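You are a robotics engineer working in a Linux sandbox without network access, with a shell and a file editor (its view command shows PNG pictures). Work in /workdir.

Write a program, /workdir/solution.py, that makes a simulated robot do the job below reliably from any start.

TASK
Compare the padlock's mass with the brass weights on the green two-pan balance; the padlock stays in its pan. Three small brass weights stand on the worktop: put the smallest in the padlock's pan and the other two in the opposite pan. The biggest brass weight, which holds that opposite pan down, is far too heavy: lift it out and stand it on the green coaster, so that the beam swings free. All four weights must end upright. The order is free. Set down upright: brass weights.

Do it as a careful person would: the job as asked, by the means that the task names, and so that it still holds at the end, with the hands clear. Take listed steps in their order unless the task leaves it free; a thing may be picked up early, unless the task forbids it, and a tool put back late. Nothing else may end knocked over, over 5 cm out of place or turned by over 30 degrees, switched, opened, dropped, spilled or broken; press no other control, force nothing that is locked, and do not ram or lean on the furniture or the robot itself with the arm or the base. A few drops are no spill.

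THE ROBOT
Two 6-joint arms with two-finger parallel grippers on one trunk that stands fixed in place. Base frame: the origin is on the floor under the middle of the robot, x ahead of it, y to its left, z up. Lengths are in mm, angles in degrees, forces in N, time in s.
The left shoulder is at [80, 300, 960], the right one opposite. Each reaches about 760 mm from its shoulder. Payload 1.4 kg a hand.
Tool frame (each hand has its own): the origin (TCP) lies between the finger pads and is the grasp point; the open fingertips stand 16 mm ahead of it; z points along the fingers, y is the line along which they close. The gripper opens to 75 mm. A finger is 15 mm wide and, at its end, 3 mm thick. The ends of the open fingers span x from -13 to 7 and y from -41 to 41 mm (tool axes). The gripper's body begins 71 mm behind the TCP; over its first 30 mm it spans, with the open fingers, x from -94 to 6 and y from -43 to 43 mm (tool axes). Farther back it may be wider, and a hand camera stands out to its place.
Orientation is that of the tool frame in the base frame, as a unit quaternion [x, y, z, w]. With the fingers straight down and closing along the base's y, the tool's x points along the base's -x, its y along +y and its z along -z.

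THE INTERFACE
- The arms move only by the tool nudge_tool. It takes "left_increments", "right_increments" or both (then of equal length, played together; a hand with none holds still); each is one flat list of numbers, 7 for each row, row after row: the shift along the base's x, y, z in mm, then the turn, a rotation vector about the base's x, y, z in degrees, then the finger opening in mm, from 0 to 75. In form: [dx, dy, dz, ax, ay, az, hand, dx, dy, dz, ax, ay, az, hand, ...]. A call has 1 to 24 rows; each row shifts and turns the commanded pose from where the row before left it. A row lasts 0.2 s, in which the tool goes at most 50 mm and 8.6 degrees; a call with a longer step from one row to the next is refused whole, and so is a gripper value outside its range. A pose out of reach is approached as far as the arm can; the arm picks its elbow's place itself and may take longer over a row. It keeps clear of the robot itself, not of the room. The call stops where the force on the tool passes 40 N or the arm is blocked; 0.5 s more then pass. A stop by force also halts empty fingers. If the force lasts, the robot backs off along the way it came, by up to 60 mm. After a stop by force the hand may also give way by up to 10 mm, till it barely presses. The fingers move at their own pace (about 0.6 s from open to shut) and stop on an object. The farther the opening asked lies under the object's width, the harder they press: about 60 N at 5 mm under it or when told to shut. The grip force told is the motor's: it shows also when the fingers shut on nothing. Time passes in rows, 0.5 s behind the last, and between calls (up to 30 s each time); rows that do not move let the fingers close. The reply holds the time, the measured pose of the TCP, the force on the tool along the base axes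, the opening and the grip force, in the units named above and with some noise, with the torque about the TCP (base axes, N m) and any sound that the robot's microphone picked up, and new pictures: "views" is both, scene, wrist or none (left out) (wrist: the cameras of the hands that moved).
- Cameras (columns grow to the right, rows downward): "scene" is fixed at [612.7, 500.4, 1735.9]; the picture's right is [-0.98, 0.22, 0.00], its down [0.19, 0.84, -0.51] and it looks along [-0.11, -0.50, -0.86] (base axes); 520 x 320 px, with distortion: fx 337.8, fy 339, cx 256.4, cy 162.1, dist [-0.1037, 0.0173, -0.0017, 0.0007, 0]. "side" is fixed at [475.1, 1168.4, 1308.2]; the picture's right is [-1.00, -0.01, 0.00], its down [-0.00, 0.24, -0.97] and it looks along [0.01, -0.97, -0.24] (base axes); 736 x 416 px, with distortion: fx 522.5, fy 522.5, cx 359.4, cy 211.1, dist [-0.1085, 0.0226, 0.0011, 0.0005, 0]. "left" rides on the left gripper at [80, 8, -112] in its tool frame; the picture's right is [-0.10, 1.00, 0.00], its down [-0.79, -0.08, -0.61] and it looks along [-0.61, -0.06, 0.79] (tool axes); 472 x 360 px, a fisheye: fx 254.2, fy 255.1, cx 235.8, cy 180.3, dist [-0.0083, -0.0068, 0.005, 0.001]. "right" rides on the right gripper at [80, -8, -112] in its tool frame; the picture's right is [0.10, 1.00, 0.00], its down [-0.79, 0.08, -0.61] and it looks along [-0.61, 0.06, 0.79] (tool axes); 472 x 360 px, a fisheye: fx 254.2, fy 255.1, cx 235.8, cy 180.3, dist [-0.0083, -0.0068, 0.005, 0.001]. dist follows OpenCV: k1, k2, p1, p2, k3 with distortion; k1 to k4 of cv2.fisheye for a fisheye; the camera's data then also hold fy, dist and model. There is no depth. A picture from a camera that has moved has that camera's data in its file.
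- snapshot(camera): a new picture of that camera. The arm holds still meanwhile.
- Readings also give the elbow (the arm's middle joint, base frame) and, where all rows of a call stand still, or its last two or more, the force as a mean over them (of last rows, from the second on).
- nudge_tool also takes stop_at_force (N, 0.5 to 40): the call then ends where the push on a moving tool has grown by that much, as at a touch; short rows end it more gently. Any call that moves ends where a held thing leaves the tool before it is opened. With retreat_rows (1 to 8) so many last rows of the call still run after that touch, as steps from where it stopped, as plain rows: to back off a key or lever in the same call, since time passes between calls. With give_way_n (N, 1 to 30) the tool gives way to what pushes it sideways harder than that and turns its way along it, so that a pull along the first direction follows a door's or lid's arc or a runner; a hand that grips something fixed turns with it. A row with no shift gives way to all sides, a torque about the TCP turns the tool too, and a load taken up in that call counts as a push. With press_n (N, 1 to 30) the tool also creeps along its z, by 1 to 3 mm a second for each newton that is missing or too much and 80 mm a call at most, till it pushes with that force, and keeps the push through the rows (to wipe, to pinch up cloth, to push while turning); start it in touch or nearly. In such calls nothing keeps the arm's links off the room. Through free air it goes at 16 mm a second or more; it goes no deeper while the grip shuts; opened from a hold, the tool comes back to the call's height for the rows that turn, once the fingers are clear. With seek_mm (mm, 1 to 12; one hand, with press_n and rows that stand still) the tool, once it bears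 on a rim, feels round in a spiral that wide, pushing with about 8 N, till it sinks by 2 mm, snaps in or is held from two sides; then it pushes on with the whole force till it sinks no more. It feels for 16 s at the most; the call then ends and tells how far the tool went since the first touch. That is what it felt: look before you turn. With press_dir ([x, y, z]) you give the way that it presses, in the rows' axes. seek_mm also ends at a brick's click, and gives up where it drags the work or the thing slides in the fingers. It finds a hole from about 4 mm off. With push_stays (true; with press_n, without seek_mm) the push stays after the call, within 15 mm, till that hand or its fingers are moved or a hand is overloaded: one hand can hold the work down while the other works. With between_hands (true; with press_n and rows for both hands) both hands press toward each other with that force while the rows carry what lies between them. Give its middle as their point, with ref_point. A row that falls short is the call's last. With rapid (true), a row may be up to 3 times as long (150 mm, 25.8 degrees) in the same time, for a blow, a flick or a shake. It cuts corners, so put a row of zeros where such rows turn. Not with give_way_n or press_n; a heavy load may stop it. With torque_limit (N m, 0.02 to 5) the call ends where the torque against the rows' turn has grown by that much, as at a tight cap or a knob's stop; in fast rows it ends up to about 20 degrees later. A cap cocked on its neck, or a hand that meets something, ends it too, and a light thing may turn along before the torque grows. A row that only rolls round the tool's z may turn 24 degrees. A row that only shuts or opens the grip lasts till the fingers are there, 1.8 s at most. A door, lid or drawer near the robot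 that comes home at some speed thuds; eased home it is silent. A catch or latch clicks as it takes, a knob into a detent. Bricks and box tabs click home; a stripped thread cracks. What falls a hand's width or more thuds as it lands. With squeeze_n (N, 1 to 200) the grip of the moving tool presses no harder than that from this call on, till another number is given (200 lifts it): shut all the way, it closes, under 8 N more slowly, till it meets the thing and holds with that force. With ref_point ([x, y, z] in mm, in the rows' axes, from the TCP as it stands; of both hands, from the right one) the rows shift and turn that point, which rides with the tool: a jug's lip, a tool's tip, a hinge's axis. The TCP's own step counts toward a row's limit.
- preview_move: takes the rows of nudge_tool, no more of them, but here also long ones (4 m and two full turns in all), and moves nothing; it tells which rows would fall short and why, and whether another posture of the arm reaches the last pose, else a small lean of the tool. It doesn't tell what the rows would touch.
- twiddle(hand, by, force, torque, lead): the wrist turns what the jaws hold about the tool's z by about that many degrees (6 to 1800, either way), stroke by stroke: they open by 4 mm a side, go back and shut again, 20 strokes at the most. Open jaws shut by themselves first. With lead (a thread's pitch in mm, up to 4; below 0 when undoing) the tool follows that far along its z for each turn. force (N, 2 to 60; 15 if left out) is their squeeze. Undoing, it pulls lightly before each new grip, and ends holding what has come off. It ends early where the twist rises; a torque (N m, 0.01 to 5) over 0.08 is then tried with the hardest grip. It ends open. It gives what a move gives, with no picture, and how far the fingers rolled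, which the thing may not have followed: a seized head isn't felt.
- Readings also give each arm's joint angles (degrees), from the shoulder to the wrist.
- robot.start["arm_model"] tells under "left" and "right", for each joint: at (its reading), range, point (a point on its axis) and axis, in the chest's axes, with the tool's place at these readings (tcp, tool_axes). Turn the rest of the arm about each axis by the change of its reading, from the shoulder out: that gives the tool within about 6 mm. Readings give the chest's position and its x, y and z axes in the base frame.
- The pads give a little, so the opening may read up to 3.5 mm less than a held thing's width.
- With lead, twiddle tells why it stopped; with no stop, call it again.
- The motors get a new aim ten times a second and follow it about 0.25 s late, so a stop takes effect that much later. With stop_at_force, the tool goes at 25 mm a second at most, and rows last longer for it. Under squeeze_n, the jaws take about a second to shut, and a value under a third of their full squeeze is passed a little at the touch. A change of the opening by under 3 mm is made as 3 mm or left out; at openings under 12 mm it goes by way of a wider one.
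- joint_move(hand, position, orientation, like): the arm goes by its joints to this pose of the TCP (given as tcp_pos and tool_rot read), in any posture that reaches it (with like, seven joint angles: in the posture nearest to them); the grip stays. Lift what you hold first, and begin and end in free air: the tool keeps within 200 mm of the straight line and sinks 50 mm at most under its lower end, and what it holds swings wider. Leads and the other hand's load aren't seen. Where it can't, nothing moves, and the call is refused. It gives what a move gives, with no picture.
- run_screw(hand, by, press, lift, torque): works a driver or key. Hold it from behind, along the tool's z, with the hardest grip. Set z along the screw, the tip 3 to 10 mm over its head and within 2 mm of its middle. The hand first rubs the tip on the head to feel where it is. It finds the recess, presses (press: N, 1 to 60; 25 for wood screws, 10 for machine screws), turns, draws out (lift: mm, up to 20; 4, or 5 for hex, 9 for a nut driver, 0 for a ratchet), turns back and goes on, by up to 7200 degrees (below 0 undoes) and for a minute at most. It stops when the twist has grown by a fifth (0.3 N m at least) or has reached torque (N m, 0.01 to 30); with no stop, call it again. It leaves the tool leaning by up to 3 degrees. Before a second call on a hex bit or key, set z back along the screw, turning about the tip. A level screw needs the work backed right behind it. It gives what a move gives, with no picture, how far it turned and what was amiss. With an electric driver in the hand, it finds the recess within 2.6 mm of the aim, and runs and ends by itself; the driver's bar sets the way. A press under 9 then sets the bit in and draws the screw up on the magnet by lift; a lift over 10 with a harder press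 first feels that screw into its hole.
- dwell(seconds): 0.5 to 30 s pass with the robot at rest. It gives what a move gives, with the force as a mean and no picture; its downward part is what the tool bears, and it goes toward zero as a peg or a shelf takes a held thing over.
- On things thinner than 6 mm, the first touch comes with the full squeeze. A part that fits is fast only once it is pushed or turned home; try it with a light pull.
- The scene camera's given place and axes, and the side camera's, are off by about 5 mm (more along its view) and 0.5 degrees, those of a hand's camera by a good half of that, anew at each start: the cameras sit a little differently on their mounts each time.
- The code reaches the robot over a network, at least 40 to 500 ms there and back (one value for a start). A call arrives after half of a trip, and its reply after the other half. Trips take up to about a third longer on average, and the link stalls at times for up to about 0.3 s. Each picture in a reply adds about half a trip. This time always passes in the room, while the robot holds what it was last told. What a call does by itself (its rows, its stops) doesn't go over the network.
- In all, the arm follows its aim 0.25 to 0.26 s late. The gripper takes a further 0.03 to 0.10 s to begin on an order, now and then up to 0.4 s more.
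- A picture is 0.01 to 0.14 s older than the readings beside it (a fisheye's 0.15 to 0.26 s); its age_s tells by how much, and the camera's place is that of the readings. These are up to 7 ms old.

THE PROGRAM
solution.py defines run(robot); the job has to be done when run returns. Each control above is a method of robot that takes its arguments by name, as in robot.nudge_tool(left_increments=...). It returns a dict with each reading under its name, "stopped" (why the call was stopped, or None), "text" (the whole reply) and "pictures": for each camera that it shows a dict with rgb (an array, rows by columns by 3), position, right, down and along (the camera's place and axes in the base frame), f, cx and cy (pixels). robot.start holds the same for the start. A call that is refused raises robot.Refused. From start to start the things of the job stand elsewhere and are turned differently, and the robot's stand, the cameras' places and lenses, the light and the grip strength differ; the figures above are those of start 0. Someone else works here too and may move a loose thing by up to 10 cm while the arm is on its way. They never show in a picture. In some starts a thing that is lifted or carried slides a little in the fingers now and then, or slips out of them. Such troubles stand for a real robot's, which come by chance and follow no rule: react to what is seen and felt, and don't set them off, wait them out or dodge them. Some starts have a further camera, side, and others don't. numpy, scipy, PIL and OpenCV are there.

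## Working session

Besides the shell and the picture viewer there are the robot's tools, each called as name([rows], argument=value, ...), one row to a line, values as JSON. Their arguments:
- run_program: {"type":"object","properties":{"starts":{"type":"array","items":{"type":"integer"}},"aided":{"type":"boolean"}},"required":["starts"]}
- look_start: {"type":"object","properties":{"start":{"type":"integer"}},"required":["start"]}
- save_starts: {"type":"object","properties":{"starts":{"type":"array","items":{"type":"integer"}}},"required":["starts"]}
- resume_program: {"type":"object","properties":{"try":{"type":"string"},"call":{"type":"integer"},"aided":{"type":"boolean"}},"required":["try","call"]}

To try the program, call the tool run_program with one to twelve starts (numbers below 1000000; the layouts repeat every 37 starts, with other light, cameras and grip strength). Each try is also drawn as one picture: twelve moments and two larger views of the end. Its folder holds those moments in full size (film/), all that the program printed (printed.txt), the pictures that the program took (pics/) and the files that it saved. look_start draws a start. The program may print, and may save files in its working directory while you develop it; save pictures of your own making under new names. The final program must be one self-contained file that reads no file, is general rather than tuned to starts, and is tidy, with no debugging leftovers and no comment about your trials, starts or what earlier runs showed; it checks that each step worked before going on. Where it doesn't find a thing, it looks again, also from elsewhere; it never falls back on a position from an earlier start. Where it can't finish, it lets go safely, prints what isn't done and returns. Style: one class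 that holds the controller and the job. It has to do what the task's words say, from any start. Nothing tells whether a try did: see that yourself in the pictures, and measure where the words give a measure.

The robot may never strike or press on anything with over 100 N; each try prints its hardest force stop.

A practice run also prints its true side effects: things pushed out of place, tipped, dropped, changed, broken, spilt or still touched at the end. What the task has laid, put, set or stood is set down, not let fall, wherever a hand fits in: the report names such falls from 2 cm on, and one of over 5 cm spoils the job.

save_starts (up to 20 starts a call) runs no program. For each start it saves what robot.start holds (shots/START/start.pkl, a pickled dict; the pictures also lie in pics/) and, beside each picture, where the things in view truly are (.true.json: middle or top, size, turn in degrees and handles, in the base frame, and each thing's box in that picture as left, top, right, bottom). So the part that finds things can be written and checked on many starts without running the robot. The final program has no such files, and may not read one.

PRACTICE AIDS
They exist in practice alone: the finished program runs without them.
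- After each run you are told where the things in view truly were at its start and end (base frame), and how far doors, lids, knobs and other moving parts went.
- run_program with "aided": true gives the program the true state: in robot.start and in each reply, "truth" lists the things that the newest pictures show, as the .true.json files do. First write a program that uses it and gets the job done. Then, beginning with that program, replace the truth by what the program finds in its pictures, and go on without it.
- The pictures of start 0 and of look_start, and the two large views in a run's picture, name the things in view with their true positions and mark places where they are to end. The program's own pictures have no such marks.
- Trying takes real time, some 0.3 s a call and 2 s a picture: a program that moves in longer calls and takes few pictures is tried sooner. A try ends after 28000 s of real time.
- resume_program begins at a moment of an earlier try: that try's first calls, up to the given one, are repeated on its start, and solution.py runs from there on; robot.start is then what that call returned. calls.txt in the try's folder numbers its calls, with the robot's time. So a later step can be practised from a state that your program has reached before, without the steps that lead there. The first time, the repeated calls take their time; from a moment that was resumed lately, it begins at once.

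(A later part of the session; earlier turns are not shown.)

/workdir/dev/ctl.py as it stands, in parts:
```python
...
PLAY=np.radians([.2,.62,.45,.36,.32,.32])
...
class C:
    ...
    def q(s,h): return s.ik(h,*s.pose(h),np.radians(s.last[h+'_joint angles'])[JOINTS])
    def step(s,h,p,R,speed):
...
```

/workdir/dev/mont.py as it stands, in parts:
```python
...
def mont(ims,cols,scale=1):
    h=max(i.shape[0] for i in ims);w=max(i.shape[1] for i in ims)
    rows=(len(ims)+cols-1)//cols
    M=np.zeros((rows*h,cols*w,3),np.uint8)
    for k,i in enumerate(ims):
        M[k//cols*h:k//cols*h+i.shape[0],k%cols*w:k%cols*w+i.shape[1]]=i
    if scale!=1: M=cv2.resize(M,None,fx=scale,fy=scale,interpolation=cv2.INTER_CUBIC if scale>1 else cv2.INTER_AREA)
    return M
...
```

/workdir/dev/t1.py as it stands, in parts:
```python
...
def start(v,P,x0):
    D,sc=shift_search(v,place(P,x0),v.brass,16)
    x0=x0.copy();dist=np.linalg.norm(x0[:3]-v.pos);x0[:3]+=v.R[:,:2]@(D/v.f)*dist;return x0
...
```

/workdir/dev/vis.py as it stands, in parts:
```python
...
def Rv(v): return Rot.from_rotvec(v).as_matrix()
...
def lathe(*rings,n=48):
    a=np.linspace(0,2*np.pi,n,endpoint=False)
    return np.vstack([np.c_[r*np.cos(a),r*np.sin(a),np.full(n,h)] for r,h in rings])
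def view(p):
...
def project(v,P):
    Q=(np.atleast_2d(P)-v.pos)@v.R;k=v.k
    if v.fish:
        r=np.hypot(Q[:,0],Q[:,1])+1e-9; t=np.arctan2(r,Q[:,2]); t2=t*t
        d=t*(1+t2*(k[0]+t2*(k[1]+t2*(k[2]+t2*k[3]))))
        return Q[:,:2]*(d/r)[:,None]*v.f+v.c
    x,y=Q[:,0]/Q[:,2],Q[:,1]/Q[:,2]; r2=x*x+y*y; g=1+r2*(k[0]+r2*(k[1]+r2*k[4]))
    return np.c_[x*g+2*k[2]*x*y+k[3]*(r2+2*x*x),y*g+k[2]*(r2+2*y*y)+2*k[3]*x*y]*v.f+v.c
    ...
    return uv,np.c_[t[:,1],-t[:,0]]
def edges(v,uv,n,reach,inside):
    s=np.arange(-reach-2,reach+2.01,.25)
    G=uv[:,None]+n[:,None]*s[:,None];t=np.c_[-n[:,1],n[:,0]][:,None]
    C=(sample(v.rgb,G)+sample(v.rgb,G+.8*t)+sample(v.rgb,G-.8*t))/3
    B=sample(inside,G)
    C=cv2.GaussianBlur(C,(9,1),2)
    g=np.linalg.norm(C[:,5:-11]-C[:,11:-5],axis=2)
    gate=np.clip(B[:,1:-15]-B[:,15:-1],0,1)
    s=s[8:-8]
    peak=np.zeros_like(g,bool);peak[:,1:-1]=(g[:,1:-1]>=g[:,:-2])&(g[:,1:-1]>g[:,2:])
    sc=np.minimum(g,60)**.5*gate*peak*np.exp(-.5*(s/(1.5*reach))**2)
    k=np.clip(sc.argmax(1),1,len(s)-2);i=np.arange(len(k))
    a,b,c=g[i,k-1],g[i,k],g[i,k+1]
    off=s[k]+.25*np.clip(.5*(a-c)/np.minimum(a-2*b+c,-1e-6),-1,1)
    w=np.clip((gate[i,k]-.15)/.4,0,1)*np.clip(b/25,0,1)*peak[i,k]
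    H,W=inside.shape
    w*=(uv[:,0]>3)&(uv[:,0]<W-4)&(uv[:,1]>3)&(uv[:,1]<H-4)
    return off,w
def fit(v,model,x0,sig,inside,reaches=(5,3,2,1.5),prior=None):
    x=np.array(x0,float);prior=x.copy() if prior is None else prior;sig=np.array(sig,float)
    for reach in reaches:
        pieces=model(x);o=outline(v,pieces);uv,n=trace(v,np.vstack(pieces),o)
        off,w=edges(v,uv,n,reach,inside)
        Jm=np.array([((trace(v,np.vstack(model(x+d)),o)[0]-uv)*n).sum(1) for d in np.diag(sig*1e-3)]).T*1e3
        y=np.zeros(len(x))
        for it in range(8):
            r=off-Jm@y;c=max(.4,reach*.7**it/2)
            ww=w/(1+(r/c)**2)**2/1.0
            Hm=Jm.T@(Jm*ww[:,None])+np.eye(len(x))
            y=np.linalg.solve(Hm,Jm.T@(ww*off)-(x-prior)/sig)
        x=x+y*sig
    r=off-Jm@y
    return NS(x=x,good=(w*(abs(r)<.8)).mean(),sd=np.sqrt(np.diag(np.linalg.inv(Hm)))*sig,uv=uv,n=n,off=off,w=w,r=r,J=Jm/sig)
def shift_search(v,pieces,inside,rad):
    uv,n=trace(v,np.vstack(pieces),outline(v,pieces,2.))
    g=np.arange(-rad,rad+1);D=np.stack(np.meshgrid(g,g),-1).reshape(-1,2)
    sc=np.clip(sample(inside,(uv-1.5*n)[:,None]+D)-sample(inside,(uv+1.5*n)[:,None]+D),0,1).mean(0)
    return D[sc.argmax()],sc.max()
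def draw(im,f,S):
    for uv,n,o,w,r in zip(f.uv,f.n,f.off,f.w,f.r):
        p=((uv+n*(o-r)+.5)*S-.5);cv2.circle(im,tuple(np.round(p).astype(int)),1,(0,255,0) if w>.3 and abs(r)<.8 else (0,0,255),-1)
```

run_program(starts=[11,3])

```text
start 11: the program ran to its end; ended at 477 s after 283 calls; force stops 0; side effects: none; picture: runs/006_start11/film.png
truly, at the start (base frame, mm): 20 g brass weight middle [593.0, -90.0, 909.0], turned 12.0 degrees; left balance pan top [680.0, 49.0, 1012.0], turned -90.0 degrees; 100 g brass weight middle [662.0, -275.0, 915.0], turned 167.0 degrees; right balance pan top [680.0, -149.0, 980.0], turned -90.0 degrees; 50 g brass weight middle [524.0, -194.0, 912.0], turned 172.0 degrees; 500 g brass weight middle [700.0, -149.0, 1006.0], turned 0.0 degrees; green coaster middle [583.0, 216.0, 902.0], turned 0.0 degrees; dishwasher start button middle [508.0, -262.0, 783.0], slid to -0.0 (shut 0.0, open 2.0); dishwasher power button middle [508.0, 76.0, 783.0], slid to -0.0 (shut 0.0, open 2.0); dishwasher program dial middle [499.0, 17.0, 789.0], turned to -0.0 degrees (shut 0.0, open 240.0); black patterned coffee saucer middle [713.0, 260.0, 908.0], turned 0.0 degrees; black patterned coffee cup middle [720.0, 263.0, 931.0], turned 19.0 degrees; right balance pan middle [680.0, -149.0, 982.0], turned to -9.0 degrees (shut -12.0, open 12.0); two-pan balance middle [680.0, -50.0, 967.0], turned -90.0 degrees; balance beam middle [680.0, -50.0, 965.0], turned to 9.0 degrees (shut -9.0, open 9.0); corner drawer middle [717.0, 492.0, 765.0], slid to 0.0 (shut 0.0, open 379.0)
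truly, at the end (base frame, mm): 20 g brass weight middle [593.0, -90.0, 909.0], turned 12.0 degrees; left balance pan top [680.0, 49.0, 1012.0], turned -90.0 degrees; 100 g brass weight middle [662.0, -275.0, 915.0], turned 167.0 degrees; right balance pan top [680.0, -149.0, 980.0], turned -90.0 degrees; 50 g brass weight middle [524.0, -194.0, 912.0], turned 172.0 degrees; 500 g brass weight middle [700.0, -149.0, 1006.0], turned 0.0 degrees; green coaster middle [583.0, 216.0, 902.0], turned 0.0 degrees; dishwasher start button middle [508.0, -262.0, 783.0], slid to -0.0 (shut 0.0, open 2.0); right balance pan middle [680.0, -149.0, 982.0], turned to -9.0 degrees (shut -12.0, open 12.0); black patterned coffee cup middle [720.0, 263.0, 931.0], turned 19.0 degrees; black patterned coffee saucer middle [713.0, 260.0, 908.0], turned 0.0 degrees; dishwasher power button middle [508.0, 76.0, 783.0], slid to -0.0 (shut 0.0, open 2.0); left balance pan middle [680.0, 49.0, 1013.0], turned to -9.0 degrees (shut -12.0, open 12.0); balance beam middle [680.0, -50.0, 965.0], turned to 9.0 degrees (shut -9.0, open 9.0); two-pan balance middle [680.0, -50.0, 967.0], turned -90.0 degrees; dishwasher program dial middle [499.0, 17.0, 789.0], turned to -0.0 degrees (shut 0.0, open 240.0)
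truly, parts that move: dishwasher start button slides from 0 (shut) to 2 (open) mm: -0 at the start, -0 to -0 on the way, -0 at the end; dishwasher power button slides from 0 (shut) to 2 (open) mm: -0 at the start, -0 to -0 on the way, -0 at the end; dishwasher program dial turns from 0 (shut) to 240 (open) degrees: -0 at the start, -0 to -0 on the way, -0 at the end; right balance pan turns from -12 (shut) to 12 (open) degrees: -9 at the start, -9 to -9 on the way, -9 at the end; balance beam turns from -9 (shut) to 9 (open) degrees: 9 at the start, 9 to 9 on the way, 9 at the end; corner drawer slides from 0 (shut) to 379 (open) mm: 0 at the start, 0 to 0 on the way, 0 at the end; left balance pan turns from -12 (shut) to 12 (open) degrees: -9 at the start, -9 to -9 on the way, -9 at the end; coffee machine button slides from 0 (shut) to 3 (open) mm: -0 at the start, -0 to -0 on the way, -0 at the end
left A [5.2 2.2 1.6 2.1 1.9]
left B [4.9 2.2 2.  1.7 2.7]
left C [4.1 2.3 1.5 2.4 2.6]
left D [2.7 1.4 1.3 1.6 1.1]
left E [5.4 1.7 1.7 1.6 1.6]
right A [3.9 2.6 3.7 3.6 3.5]
right B [4.1 3.2 3.1 3.4 2.5]
right C [4.  1.8 2.6 2.3 1.9]
right D [5.1 3.7 2.1 2.6 1.4]
right E [4.9 2.  1.2 1.3 1. ]

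start 3: the program ran to its end; ended at 355 s after 266 calls; force stops 0; side effects: none; picture: runs/006_start3/film.png
truly, at the start (base frame, mm): 20 g brass weight middle [516.0, -46.0, 909.0], turned 91.0 degrees; left balance pan top [680.0, 99.0, 1012.0], turned -90.0 degrees; 100 g brass weight middle [564.0, -117.0, 915.0], turned -138.0 degrees; right balance pan top [680.0, -99.0, 980.0], turned -90.0 degrees; 50 g brass weight middle [555.0, -38.0, 912.0], turned -126.0 degrees; 500 g brass weight middle [700.0, -99.0, 1006.0], turned 0.0 degrees; green coaster middle [548.0, 198.0, 902.0], turned -89.0 degrees; dishwasher start button middle [508.0, -212.0, 783.0], slid to -0.0 (shut 0.0, open 2.0); dishwasher power button middle [508.0, 126.0, 783.0], slid to -0.0 (shut 0.0, open 2.0); dishwasher program dial middle [499.0, 67.0, 789.0], turned to 0.0 degrees (shut 0.0, open 240.0); black patterned coffee saucer middle [713.0, 310.0, 908.0], turned 0.0 degrees; black patterned coffee cup middle [720.0, 313.0, 931.0], turned 19.0 degrees; right balance pan middle [680.0, -99.0, 982.0], turned to -9.0 degrees (shut -12.0, open 12.0); left balance pan middle [680.0, 99.0, 1013.0], turned to -9.0 degrees (shut -12.0, open 12.0); padlock middle [695.0, 96.0, 1019.0], turned 0.0 degrees; two-pan balance middle [680.0, 0.0, 967.0], turned -90.0 degrees
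truly, at the end (base frame, mm): 20 g brass weight middle [516.0, -46.0, 909.0], turned 91.0 degrees; left balance pan top [680.0, 99.0, 1012.0], turned -90.0 degrees; 100 g brass weight middle [564.0, -117.0, 915.0], turned -138.0 degrees; right balance pan top [680.0, -99.0, 980.0], turned -90.0 degrees; 50 g brass weight middle [555.0, -38.0, 912.0], turned -126.0 degrees; 500 g brass weight middle [700.0, -99.0, 1006.0], turned 0.0 degrees; green coaster middle [548.0, 198.0, 902.0], turned -89.0 degrees; dishwasher start button middle [508.0, -212.0, 783.0], slid to -0.0 (shut 0.0, open 2.0); dishwasher power button middle [508.0, 126.0, 783.0], slid to -0.0 (shut 0.0, open 2.0); black patterned coffee cup middle [720.0, 313.0, 931.0], turned 19.0 degrees; left balance pan middle [680.0, 99.0, 1013.0], turned to -9.0 degrees (shut -12.0, open 12.0); right balance pan middle [680.0, -99.0, 982.0], turned to -9.0 degrees (shut -12.0, open 12.0); black patterned coffee saucer middle [713.0, 310.0, 908.0], turned 0.0 degrees; dishwasher program dial middle [499.0, 67.0, 789.0], turned to 0.0 degrees (shut 0.0, open 240.0); padlock middle [695.0, 96.0, 1019.0], turned 0.0 degrees; balance beam middle [680.0, 0.0, 965.0], turned to 9.0 degrees (shut -9.0, open 9.0)
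truly, parts that move: dishwasher start button slides from 0 (shut) to 2 (open) mm: -0 at the start, -0 to -0 on the way, -0 at the end; dishwasher power button slides from 0 (shut) to 2 (open) mm: -0 at the start, -0 to -0 on the way, -0 at the end; dishwasher program dial turns from 0 (shut) to 240 (open) degrees: 0 at the start, 0 to 0 on the way, 0 at the end; right balance pan turns from -12 (shut) to 12 (open) degrees: -9 at the start, -9 to -9 on the way, -9 at the end; left balance pan turns from -12 (shut) to 12 (open) degrees: -9 at the start, -9 to -9 on the way, -9 at the end; balance beam turns from -9 (shut) to 9 (open) degrees: 9 at the start, 9 to 9 on the way, 9 at the end; coffee machine button slides from 0 (shut) to 3 (open) mm: -0 at the start, -0 to -0 on the way, -0 at the end
left A [4.5 2.3 4.1 2.5 2.1]
left B [5.6 4.9 3.5 2.7 3.2]
left C [4.1 2.4 1.3 1.5 1.2]
left D [3.4 1.5 2.1 1.4 3.6]
left E [3.3 1.7 2.3 1.1 1.5]
right A [3.5 2.6 3.7 3.  1.8]
right B [5.  3.3 1.7 2.9 1.7]
right C [2.9 2.6 1.4 1.5 1.2]
right D [3.5 2.  1.7 2.5 1.3]
right E [3.1 1.6 1.1 1.9 0.8]
```

```bash
cd /workdir
cat > dev/t2.py <<'E'
import sys,pickle,glob;sys.path.insert(0,'dev')
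from vis import *;from mont import mont
ims=[]
for h in('left','right'):
    acc=[]
    for s in range(37):
        d=pickle.load(open(f'shots/{s}/start.pkl','rb'));v=view(d['pictures'][h]);acc.append(v.rgb)
    p=np.array(d[h+'_tcp_pos']);R=Rot.from_quat(d[h+'_tool_rot']).as_matrix()
    print(h,((v.pos-p)@R).round(2),(R.T@v.R).T.round(3))
    S=3
    im=cv2.resize((np.clip(np.median(acc,0)[:,:,::-1]/200,0,1)**.6*255).astype(np.uint8),None,fx=S,fy=S,interpolation=cv2.INTER_CUBIC)
    for sg in(-1,1):
        for pts,col in(([(7,0,-55),(7,0,16),(-5,0,16),(-65,0,-51)],(0,0,255)),([(7,3,16),(7,8,-5),(7,28,-55)],(0,255,0))):
            P=np.vstack([np.linspace(a,b,10) for a,b in zip(pts,pts[1:])]);P[:,1]=sg*(P[:,1]+37.5)
            uv=project(v,p+P@R.T);cv2.polylines(im,[np.round(((uv+.5)*S-.5)*16).astype(np.int32)],False,col,1,cv2.LINE_AA,4)
    ims.append(im[::-1,::-1][:700,180:1240])
cv2.imwrite('dev/m.png',mont(ims,1))
E
python3 dev/t2.py
```

```text
left [  78.6    7.7 -107.7] [[-0.097  0.995  0.001]
 [-0.788 -0.077 -0.61 ]
 [-0.607 -0.06   0.792]]
right [  81.14   -8.55 -110.91] [[ 0.097  0.995  0.   ]
 [-0.788  0.077 -0.611]
 [-0.608  0.059  0.792]]
```

View /workdir/dev/m.png

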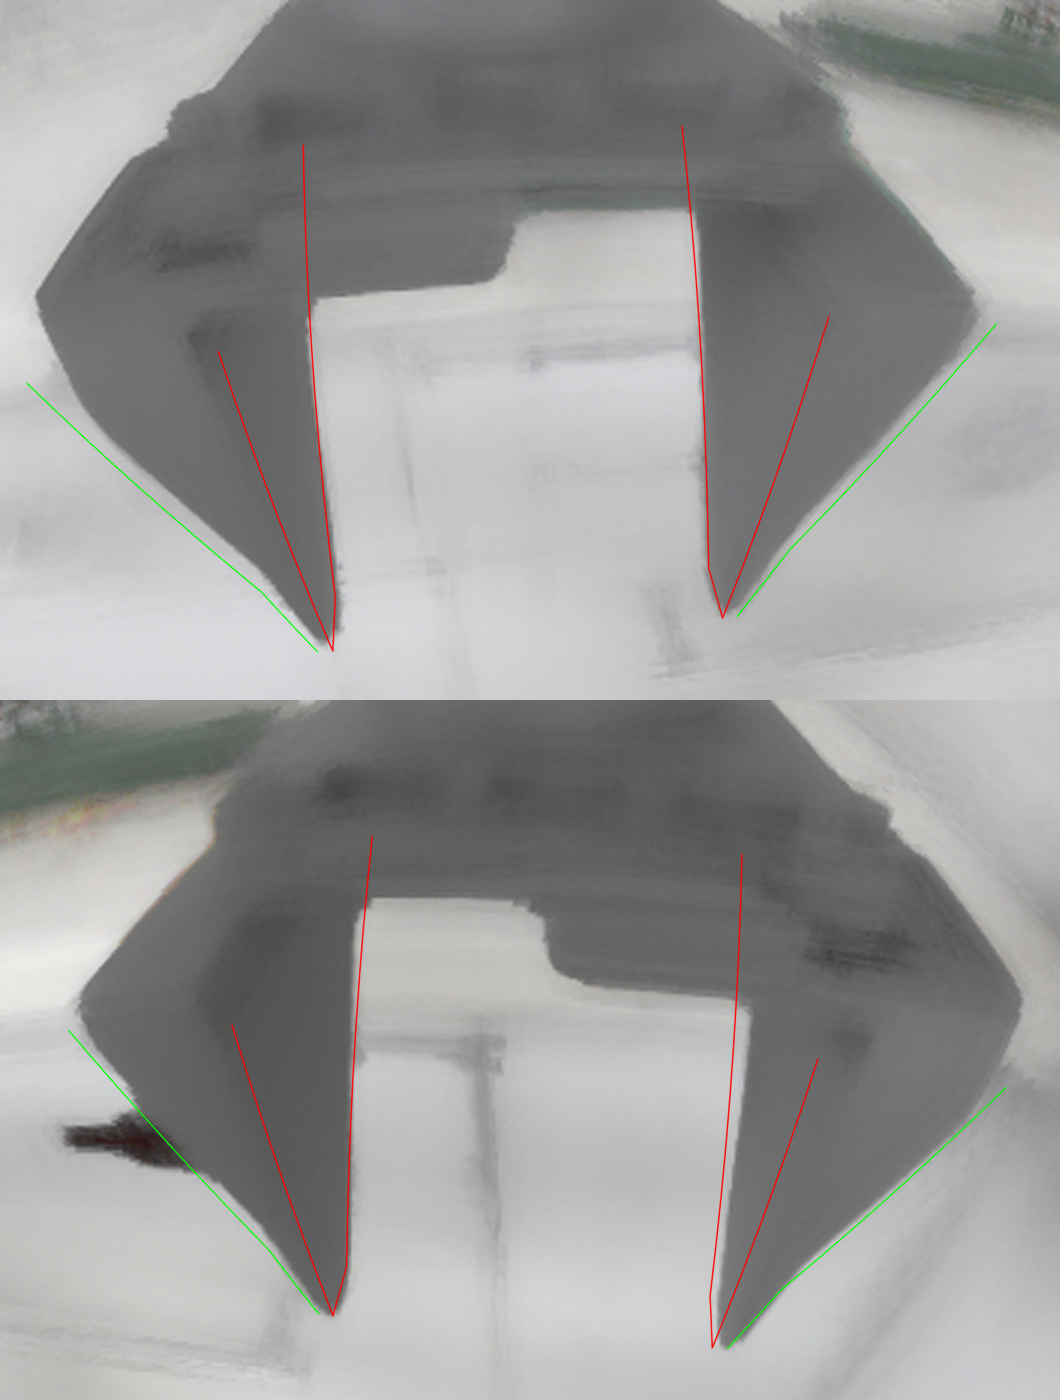

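```bash
cd /workdir; cat > dev/t3.py <<'E'
import sys,pickle,glob;sys.path.insert(0,'dev')
from vis import *;from mont import mont
np.set_printoptions(precision=2,suppress=True,linewidth=170)
def fingers(w,s):
    t0,t1,t2,xt,sl=s
    def sec(z,t): xb=xt-sl*(16-z);return [(7,0,z),(7,t,z),(xb,0,z),(xb,t0,z)]
    out=[]
    for sg in(-1,1):
        for P in(sec(16,t0)+sec(-4,t1),sec(-3,t1)+sec(-35,t2)):
            P=np.array(P,float);P[:,1]=sg*(P[:,1]+w/2);out.append(P)
    return out
def cal(d,h,S0,ssig):
    v=view(d['pictures'][h]);p=np.array(d[h+'_tcp_pos']);R=Rot.from_quat(d[h+'_tool_rot']).as_matrix();w=d[h+'_width']
    dark=np.clip((95-cv2.GaussianBlur(v.rgb.max(2),(0,0),.6))/25,0,1).astype(np.float32)
    m=lambda x:[p+(P+x[:3])@R.T for P in fingers(w,x[3:])]
    D,sc=shift_search(v,m(np.r_[0,0,0,S0]),dark,12)
    x0=R.T@v.R[:,:2]@(D/v.f)*130
    return fit(v,m,np.r_[x0,S0],[4,4,4]+ssig,dark,reaches=(5,3,2,1.5)),R.T@v.R
S0=[2,6.5,19,-5,.9]
X=[]
for s in range(37):
    d=pickle.load(open(f'shots/{s}/start.pkl','rb'))
    for h in('left','right'):
        f,M=cal(d,h,S0,[.3,1,2,2,.2]);X.append(np.r_[f.x,f.good,f.x[:3]@M])
X=np.array(X);print(X.mean(0),X.std(0),X[:,8].min(),sep='\n');S1=X.mean(0)[3:8]
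for f in sorted(glob.glob('runs/005*/log.pkl'))[:3]:
    for h in('left','right'):
        print(f[9:16],h,' '.join('%s%s%.1f'%(t,(g:=cal(r,h,S1,[1e-3]*5)[0]).x[:3].round(1),g.good) for t,r in pickle.load(open(f,'rb')) if h in r.get('pictures',{}) and t in('start','top','bal','pan1','w1','w3')))
E
python3 dev/t3.py
cat > dev/t4.py <<'E'
import sys,pickle,glob;sys.path.insert(0,'dev')
from vis import *;from mont import mont
np.set_printoptions(precision=2,suppress=True,linewidth=170)
def pan(s):
    rr,hr,rb,hb=s
    return [lathe((rr,hr),(rr,hr-.8),(rb,hb),n=90)]
def place(P,x): R=Rv([x[3],x[4],0]);return [p@R.T+x[:3] for p in P]
S0=[66,12,46,-2];ims=[]
for fn in sorted(glob.glob('runs/005*/log.pkl')):
  for t,r in pickle.load(open(fn,'rb')):
    if t in('pan1','pan2','pan3'):
        h=list(r['pictures'])[0];v=view(r['pictures'][h]);c=[q['top'] for q in r['truth'] if q['name']==h+' balance pan' and 'top' in q]
        if not c: continue
        x0=np.r_[c[0],0,0];D,sc=shift_search(v,place(pan(S0),x0),v.brass,20)
        x1=x0.copy();x1[:3]+=v.R[:,:2]@(D/v.f)*np.linalg.norm(x0[:3]-v.pos)
        f=fit(v,lambda x:place(pan(x[5:]),x),np.r_[x1,S0],[10,10,10,.08,.08,.01,.01,4,4],v.brass,reaches=(8,6,4,3,2,1.5))
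        print(fn[9:16],h[0],t,f.x[:3]-x0[:3],np.degrees(f.x[3:5]),f.x[7:],'%.2f'%f.good)
        if '11' in fn or 'start8' in fn:
            S=2;im=cv2.resize(np.clip(v.rgb[:,:,::-1],0,255).astype(np.uint8),None,fx=S,fy=S,interpolation=cv2.INTER_CUBIC);draw(im,f,S);ims.append(im[::-1,::-1][360:680,210:730])
cv2.imwrite('dev/m.png',mont(ims,3))
E
python3 dev/t4.py
```

```text
[-1.52 -0.43 -0.35  2.02  6.12 18.52 -5.02  0.7   0.54 -0.4   1.39  0.63]
[2.87 2.24 2.79 0.05 0.2  0.93 0.62 0.02 0.03 2.24 2.12 3.42]
0.4597156345844269
start11 left start[-2.6 -3.8  1.5]0.5 top[-2.8 -4.   1.2]0.3 bal[-2.8 -4.1  0.5]0.5 pan1[-2.5 -4.4 -1.1]0.5 w1[-2.1 -4.5 -1.3]0.5 w3[-2.2 -4.1 -1.1]0.4
start11 right start[-1. -2. -4.]0.5 top[-0.8 -2.1 -5.5]0.5 bal[-1.2 -2.  -5.6]0.4 pan1[ 0.3 -1.6 -7.9]0.4 w1[ 1.  -1.6 -9.1]0.4 w3[ 0.5 -1.9 -8.9]0.3
start17 left start[ 1.2 -1.  -0.2]0.5 top[ 1.4 -0.7 -0.1]0.3 bal[ 1.4 -0.5 -0.2]0.5 pan1[ 1.7 -0.2 -0.6]0.5 w1[ 1.7 -0.2 -1.3]0.4 w3[ 1.7 -0.3 -0.5]0.4
start17 right start[-6.5 -0.9  2.3]0.5 top[-6.3 -1.2  2.8]0.4 bal[-5.8 -0.9  2.8]0.4 pan1[-4.8 -1.   0.4]0.4 w1[-3.8 -1.2 -0.5]0.3 w3[-3.9 -0.8 -1. ]0.2
start2/ left start[ 0.7 -2.2 -1.2]0.6 top[ 0.5 -2.1 -1.4]0.4 bal[ 0.8 -1.8 -2. ]0.5 pan1[ 0.5 -2.2 -2.7]0.5 w1[ 0.3 -2.4 -2.2]0.4 w3[ 0.6 -2.5 -3.2]0.4
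start2/ right start[-1.4 -1.1 -2.2]0.5 top[-0.9 -1.  -2.5]0.5 bal[-0.8 -0.9 -3.1]0.5 pan1[-1.  -0.5 -3.3]0.5 w1[-0.9 -0.4 -3.5]0.4 w3[-1.2 -0.5 -3.2]0.3
start11 l pan1 [-3.72 -4.52 -2.7 ] [-1.78  1.48] [45.33 -0.58] 0.68
start11 l pan2 [-0.27 -4.8  -3.24] [-1.64  1.68] [45.24  0.47] 0.39
start11 l pan3 [ 0.8  -4.66 -2.42] [-1.41  1.6 ] [44.92  0.11] 0.38
start11 r pan1 [-3.14 -3.07  4.41] [-1.47 -0.76] [44.77 -0.55] 0.41
start11 r pan2 [ 3.67 -3.08  4.14] [-1.61 -0.36] [45.3  -0.65] 0.31
start11 r pan3 [-1.76 -0.66  3.65] [-2.31 -1.03] [46.06 -1.86] 0.29
start17 l pan1 [-3.72 -0.87 13.15] [-4.53 -1.03] [44.49  1.82] 0.73
start17 l pan2 [-5.97 -6.05 11.43] [-2.84 -1.46] [45.47 -0.76] 0.21
start17 l pan3 [-4.96 -8.08 10.04] [-2.65 -1.98] [45.85 -0.84] 0.21
start17 r pan1 [3.57 2.95 7.11] [ 0.62 -0.82] [45.45 -1.21] 0.40
start17 r pan2 [0.66 4.08 6.96] [ 0.08 -0.74] [45.22  0.16] 0.30
start17 r pan3 [-2.66 -2.71  7.87] [ 0.22 -1.15] [46.08 -3.38] 0.32
start2/ l pan1 [-5.91 -3.13  2.16] [-2.3   0.41] [44.72  1.63] 0.75
start2/ l pan2 [-3.25 -5.17  2.27] [-2.18  0.82] [46.1  -2.38] 0.33
start2/ l pan3 [-3.22 -2.88  2.07] [-2.43  0.65] [45.19  0.83] 0.35
start2/ r pan1 [-3.48 -5.85 -8.21] [-1.13  1.76] [45.77 -1.24] 0.46
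start2/ r pan2 [ 1.89 -4.35 -7.67] [-1.28  2.1 ] [45.32 -0.2 ] 0.34
start2/ r pan3 [ 1.68  1.31 -8.2 ] [-1.13  0.61] [46.08 -2.97] 0.33
start24 l pan1 [-5.32  0.34 10.96] [ 1.81 -2.94] [44.29  2.02] 0.69
start24 l pan2 [ 0.43  0.06 10.69] [ 1.9  -2.45] [44.9   0.13] 0.31
start24 l pan3 [ 1.62 -1.69  8.16] [ 2.33 -2.41] [45.37 -0.76] 0.29
start24 r pan1 [-4.83  3.4   8.95] [ 1.32 -0.75] [44.17  2.67] 0.55
start24 r pan2 [-3.26  6.96  8.59] [ 0.86 -0.44] [45.79 -1.51] 0.31
start24 r pan3 [-4.63 -0.05  7.35] [ 0.93 -0.98] [46.1  -3.96] 0.35
start3/ l pan1 [ 2.18 -3.94 24.91] [-1.28 -4.18] [45.16 -0.75] 0.59
start3/ l pan2 [ 2.45 12.99 17.59] [0.12 0.89] [46.1  -1.57] 0.02
start3/ l pan3 [ -5.28 -12.02  17.79] [-2.93  0.34] [45.99 -1.62] 0.04
start3/ r pan1 [-5.51 -2.85 -4.47] [-1.79  0.45] [44.69  0.77] 0.47
start3/ r pan2 [-3.08 -0.27 -4.1 ] [-1.42  0.79] [44.61  2.59] 0.34
start3/ r pan3 [ 1.17  0.87 -4.57] [-0.54 -1.83] [46.62 -3.42] 0.49
start8/ l pan1 [-4.07 -5.6  -6.42] [-4.04  3.54] [44.93  0.6 ] 0.70
start8/ l pan2 [-1.35 -3.59 -6.08] [-4.17  3.4 ] [46.08 -0.1 ] 0.35
start8/ l pan3 [ 2.05 -3.38 -5.4 ] [-4.28  3.58] [45.55 -0.47] 0.35
start8/ r pan1 [ -0.59   0.73 -10.58] [1.35 2.25] [45.04 -0.89] 0.49
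start8/ r pan2 [ 5.31 -1.5  -9.62] [0.8  2.63] [44.95  1.93] 0.36
start8/ r pan3 [  5.36 -10.35 -10.83] [0.19 2.21] [46.33 -2.17] 0.27
```

View /workdir/dev/m.png

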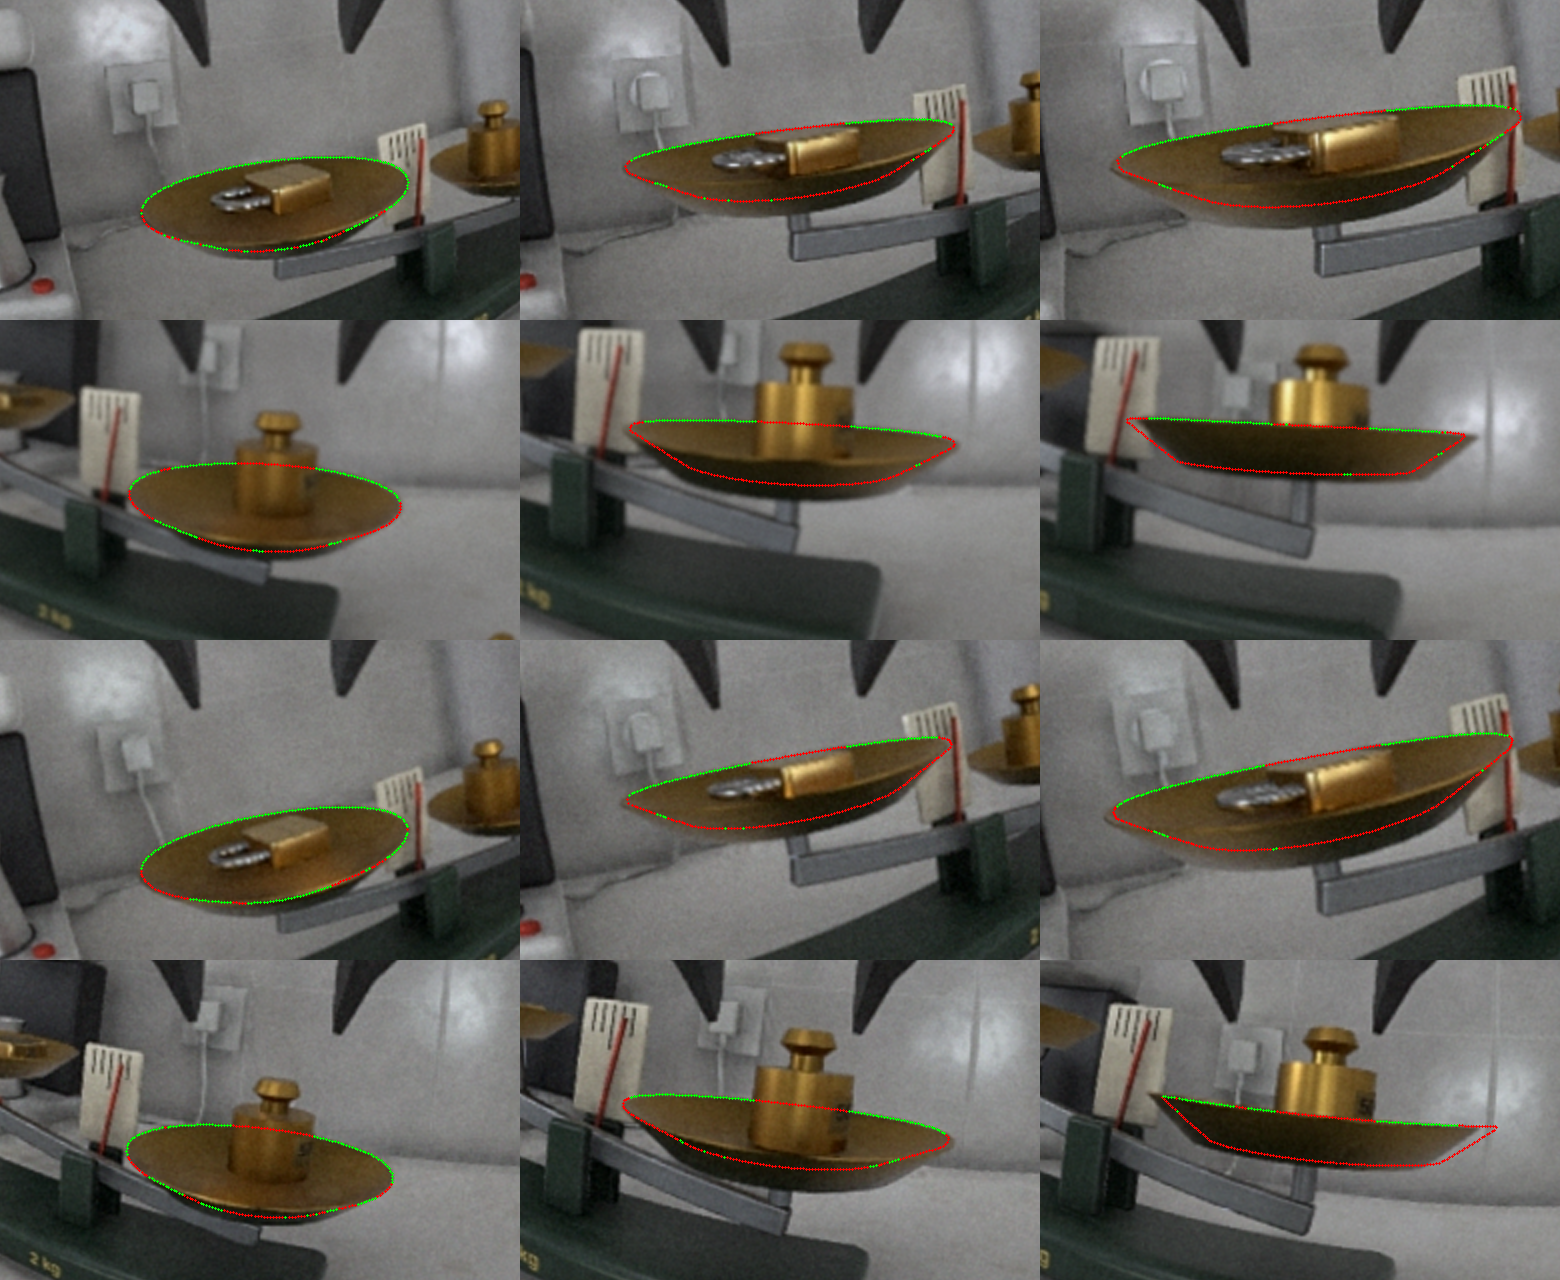

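```bash
cd /workdir; python3 - <<'E'
s=open('dev/vis.py').read()
s=s.replace("def edges(v,uv,n,reach,inside):","def edges(v,uv,n,reach,inside,loose=0):")
s=s.replace("gate=np.clip(B[:,1:-15]-B[:,15:-1],0,1)","gate=np.clip(B[:,1:-15]-B[:,15:-1],loose,1)")
s=s.replace("reaches=(5,3,2,1.5),prior=None):","reaches=(5,3,2,1.5),prior=None,loose=0):")
s=s.replace("off,w=edges(v,uv,n,reach,inside)","off,w=edges(v,uv,n,reach,inside,loose if reach<=3 else 0)")
s+='''
def weight(d): return [lathe((d/2,0),(d/2,.76*d)),lathe((.168*d,.7*d),(.168*d,.93*d)),lathe((.168*d,.915*d),(.298*d,1.025*d),(.225*d,1.155*d))]
def place(P,x): R=Rv([x[3],x[4],0]);return [p@R.T+x[:3] for p in P]
def fingers(w):
    def sec(z,t): xb=-6.5-.7*(15.7-z);return [(5.5,0,z),(5.5,t,z),(xb,0,z),(xb,2,z)]
    out=[]
    for sg in(-1,1):
        for P in(sec(15.7,2)+sec(-4.3,6.1),sec(-3.3,6.1)+sec(-35.3,18.5)):
            P=np.array(P,float);P[:,1]=sg*(P[:,1]+w/2);out.append(P)
    return out
def handeye(d,h):
    v=view(d['pictures'][h]);p=np.array(d[h+'_tcp_pos']);R=Rot.from_quat(d[h+'_tool_rot']).as_matrix();w=d[h+'_width']
    dark=np.clip((95-cv2.GaussianBlur(v.rgb.max(2),(0,0),.6))/25,0,1).astype(np.float32)
    m=lambda x:[p+(P+x[:3])@R.T for P in fingers(w)]
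    D,sc=shift_search(v,m(np.zeros(3)),dark,12)
    return fit(v,m,R.T@v.R[:,:2]@(D/v.f)*130,[4,4,4],dark).x
def cview(r,h,he):
    v=view(r['pictures'][h]);v.pos=v.pos-Rot.from_quat(r[h+'_tool_rot']).apply(he);return v
'''
open('dev/vis.py','w').write(s)
E
cat > dev/t5.py <<'E'
import sys,pickle,glob;sys.path.insert(0,'dev')
from vis import *;from mont import mont
np.set_printoptions(precision=1,suppress=True,linewidth=170)
def rim(r,h): return [lathe((r,h),n=90)]
def init(v,P,x0,rad=30):
    D,sc=shift_search(v,place(P,x0),v.brass,rad);x1=x0.copy();x1[:3]+=v.R[:,:2]@(D/v.f)*np.linalg.norm(x0[:3]-v.pos);return x1
ims=[];RR=[]
for fn in sorted(glob.glob('runs/005*/log.pkl')):
  L=pickle.load(open(fn,'rb'));he={h:handeye(L[0][1],h) for h in('left','right')};line={'left':'','right':''}
  for t,r in L:
    if t in('start','step','scene','top'):continue
    h=list(r['pictures'])[0];v=cview(r,h,he[h])
    T={q['name']:np.array(q['top'] if 'top' in q else q['centre'][:2]+q['foot_top_z'][:1]) for q in r['truth'] if 'size' in q}
    if t[:3]=='pan':
        if h+' balance pan' not in T: continue
        x0=np.r_[T[h+' balance pan'],0,0];x1=init(v,rim(66,12),x0)
        f=fit(v,lambda x:place(rim(66,12),x),x1,[10,10,10,.08,.08],v.brass,reaches=(12,8,6,4,3,2,1.5),loose=.3)
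        line[h]+=f' {f.x[:3]-x0[:3]}{np.degrees(f.x[3:5])}{f.good:.1f}'
        if h=='right' and t!='pan3':
            g=fit(v,lambda x:place([p+[20,0,0] for p in weight(45)],x),init(v,[p+[20,0,0] for p in weight(45)],f.x,8),[10,10,10,.001,.001],v.brass,loose=.3)
            RR.append(np.r_[g.x[:3]-f.x[:3],g.good])
    if t[0]=='w':
        n,d=('20',15.4) if h=='left' else('50',20.9)
        if n+' g brass weight' not in T: continue
        x0=np.r_[T[n+' g brass weight'],0,0];x1=init(v,weight(d),x0)
        f=fit(v,lambda x:place(weight(d),x),x1,[10,10,10,.06,.06],v.brass,loose=.3)
        line[h]+=f' | {f.x[:3]-x0[:3]}{f.good:.1f}'
        S=4;im=cv2.resize(np.clip(v.rgb[:,:,::-1],0,255).astype(np.uint8),None,fx=S,fy=S,interpolation=cv2.INTER_CUBIC);draw(im,f,S)
        cx,cy=np.maximum((f.uv.mean(0)*S).astype(int),100);ims.append(im[cy-100:cy+100,cx-85:cx+85][::-1,::-1])
  for h in line:print(fn[14:16],h[0],line[h])
print(np.array(RR).T)
cv2.imwrite('dev/m.png',mont(ims,9))
E
python3 dev/t5.py
```

```text
11 l  [-5.2  0.3 -2.6][-1.9  1.2]0.8 [-4.5  1.5 -3.2][-1.9  1.2]0.5 [-2.8  2.7 -2.5][-1.9  1.2]0.5 | [ 2.9 -2.5 -4.6]1.0 | [ 1.  -1.5 -3.9]0.8 | [-0.2 -1.7 -3.5]0.8
11 r  [-1.9 -0.7  2.7][-1.4 -1.3]0.6 [-8.  -4.3  2.9][-1.3 -1.4]0.3 [ -3.3  22.  -11.2][-1.8 -0.8]0.1 | [ 8.4  2.  -3.2]0.9 | [ 8.7  2.  -2.5]0.9 | [ 6.2  1.  -1.8]0.9
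17 l  [-3.3  0.1 15.5][-4.6 -1.2]0.8 [-7.9  2.4 14.5][-4.9 -1. ]0.5 [-7.  -0.2 13.9][-4.9 -1. ]0.5 | [ -0.4 -13.8   9.1]1.0 | [ -1.3 -10.6   9. ]1.0 | [ -2.5 -10.5   9.9]0.9
17 r  [-2.5  2.4  4.4][ 0.6 -1.1]0.6 [-4.   0.8  3.7][ 0.5 -1. ]0.4 [-2.8  3.5  4.4][-0.2 -1. ]0.4 | [ 5.   5.4 -0.6]1.0 | [ 4.6  3.8 -0.4]0.8 | [ 5.2  2.7 -0.4]0.8
2/ l  [-5.6 -0.1  3.8][-2.7  0.3]0.8 [-5.5  1.6  3.4][-2.8  0.2]0.5 [-5.1  1.5  3.5][-2.7  0.3]0.5 | [ 3.7 -4.7 -0.6]1.0 | [ 2.5 -5.1  0.5]1.0 | [ 1.9 -6.   0.7]0.9
2/ r  [-3.6 -4.7 -9.2][-1.   1.3]0.7 [-7.7 -4.7 -7.9][-1.3  1.1]0.4 [-0.6  9.8 -9.7][-1.4  1.3]0.5 | [  3.3   0.2 -11.3]0.9 | [ 4.3  0.9 -9.5]0.7 | [ 5.  -2.  -8.3]0.7
24 l  [-2.4 -2.5 12.2][ 1.7 -3.2]0.7 [-6.1 -1.5 12. ][ 1.9 -3.2]0.4 [-6.3  0.9  9.4][ 2. -3.]0.4 | [ 9.2 -3.1  4.7]1.0 | [ 5.2 -4.5  5.7]0.9 | [ 5.2 -3.7  5.1]0.9
24 r  [-3.4  1.3  7. ][ 1.4 -1.1]0.6 [-5.4  0.   6.5][ 1.3 -1. ]0.4 [-3.7  1.   5.5][ 0.6 -0.7]0.4 | [6.4 1.4 0.8]0.8 | [3.4 5.6 2.7]0.7 | [4.  6.4 0.9]0.8
3/ l  [-0.7 -2.8 24.9][-1.5 -4.6]0.7 [-3.3 -4.5 23.9][-0.3 -1.8]0.3 [ 2.7 -0.3 21.9][-0.6 -2.2]0.3 | [  1.3 -16.   18.6]0.7 | [ -0.8 -16.1  12.2]0.8 | [ -1.7 -16.2  11. ]0.8
3/ r  [-2.2 -4.4 -5.6][-1.1  0.5]0.6 [-3.5 -3.  -4.8][-1.2  0.6]0.5 [-0.3  6.2 -4.6][-0.9 -0.9]0.5 | [ 6.  -1.4 -6.8]1.0 | [ 6.2 -0.8 -6.1]0.9 | [ 6.  -0.3 -4.7]0.9
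8/ l  [-7.6 -1.9 -7.6][-4.6  3. ]0.8 [-9.8  2.1 -7.3][-4.5  2.7]0.4 [-6.1  1.9 -6.6][-4.6  2.9]0.4 | [  0.7  -6.3 -11.5]0.9 | [ 2.2 -2.3 -8.7]0.9 | [ 1.6 -3.3 -8.4]1.0
8/ r  [ -3.9   0.1 -10.1][1.5 1.8]0.7 [-2.3 -4.7 -9.2][1.2 1.9]0.5 [  5.9  -7.9 -10.9][0.2 2.2]0.5 | [  2.6   1.3 -11.1]1.0 | [ 3.3 -0.6 -9.3]0.8 | [ 5.  -3.7 -8.7]0.8
[[ 8.8 13.4  8.7  7.5  7.2 10.3  8.4  8.8  9.8  8.2  8.1  7.1]
 [ 3.   4.3  2.8  2.2  2.6  1.9  3.1  3.4  3.5  3.7  2.6  2.2]
 [-2.9 -1.6 -3.1 -1.6 -3.4 -2.7 -2.9 -1.2 -4.  -2.2 -3.6 -2.2]
 [ 0.4  0.5  0.5  0.6  0.4  0.6  0.4  0.5  0.5  0.6  0.4  0.6]]
```

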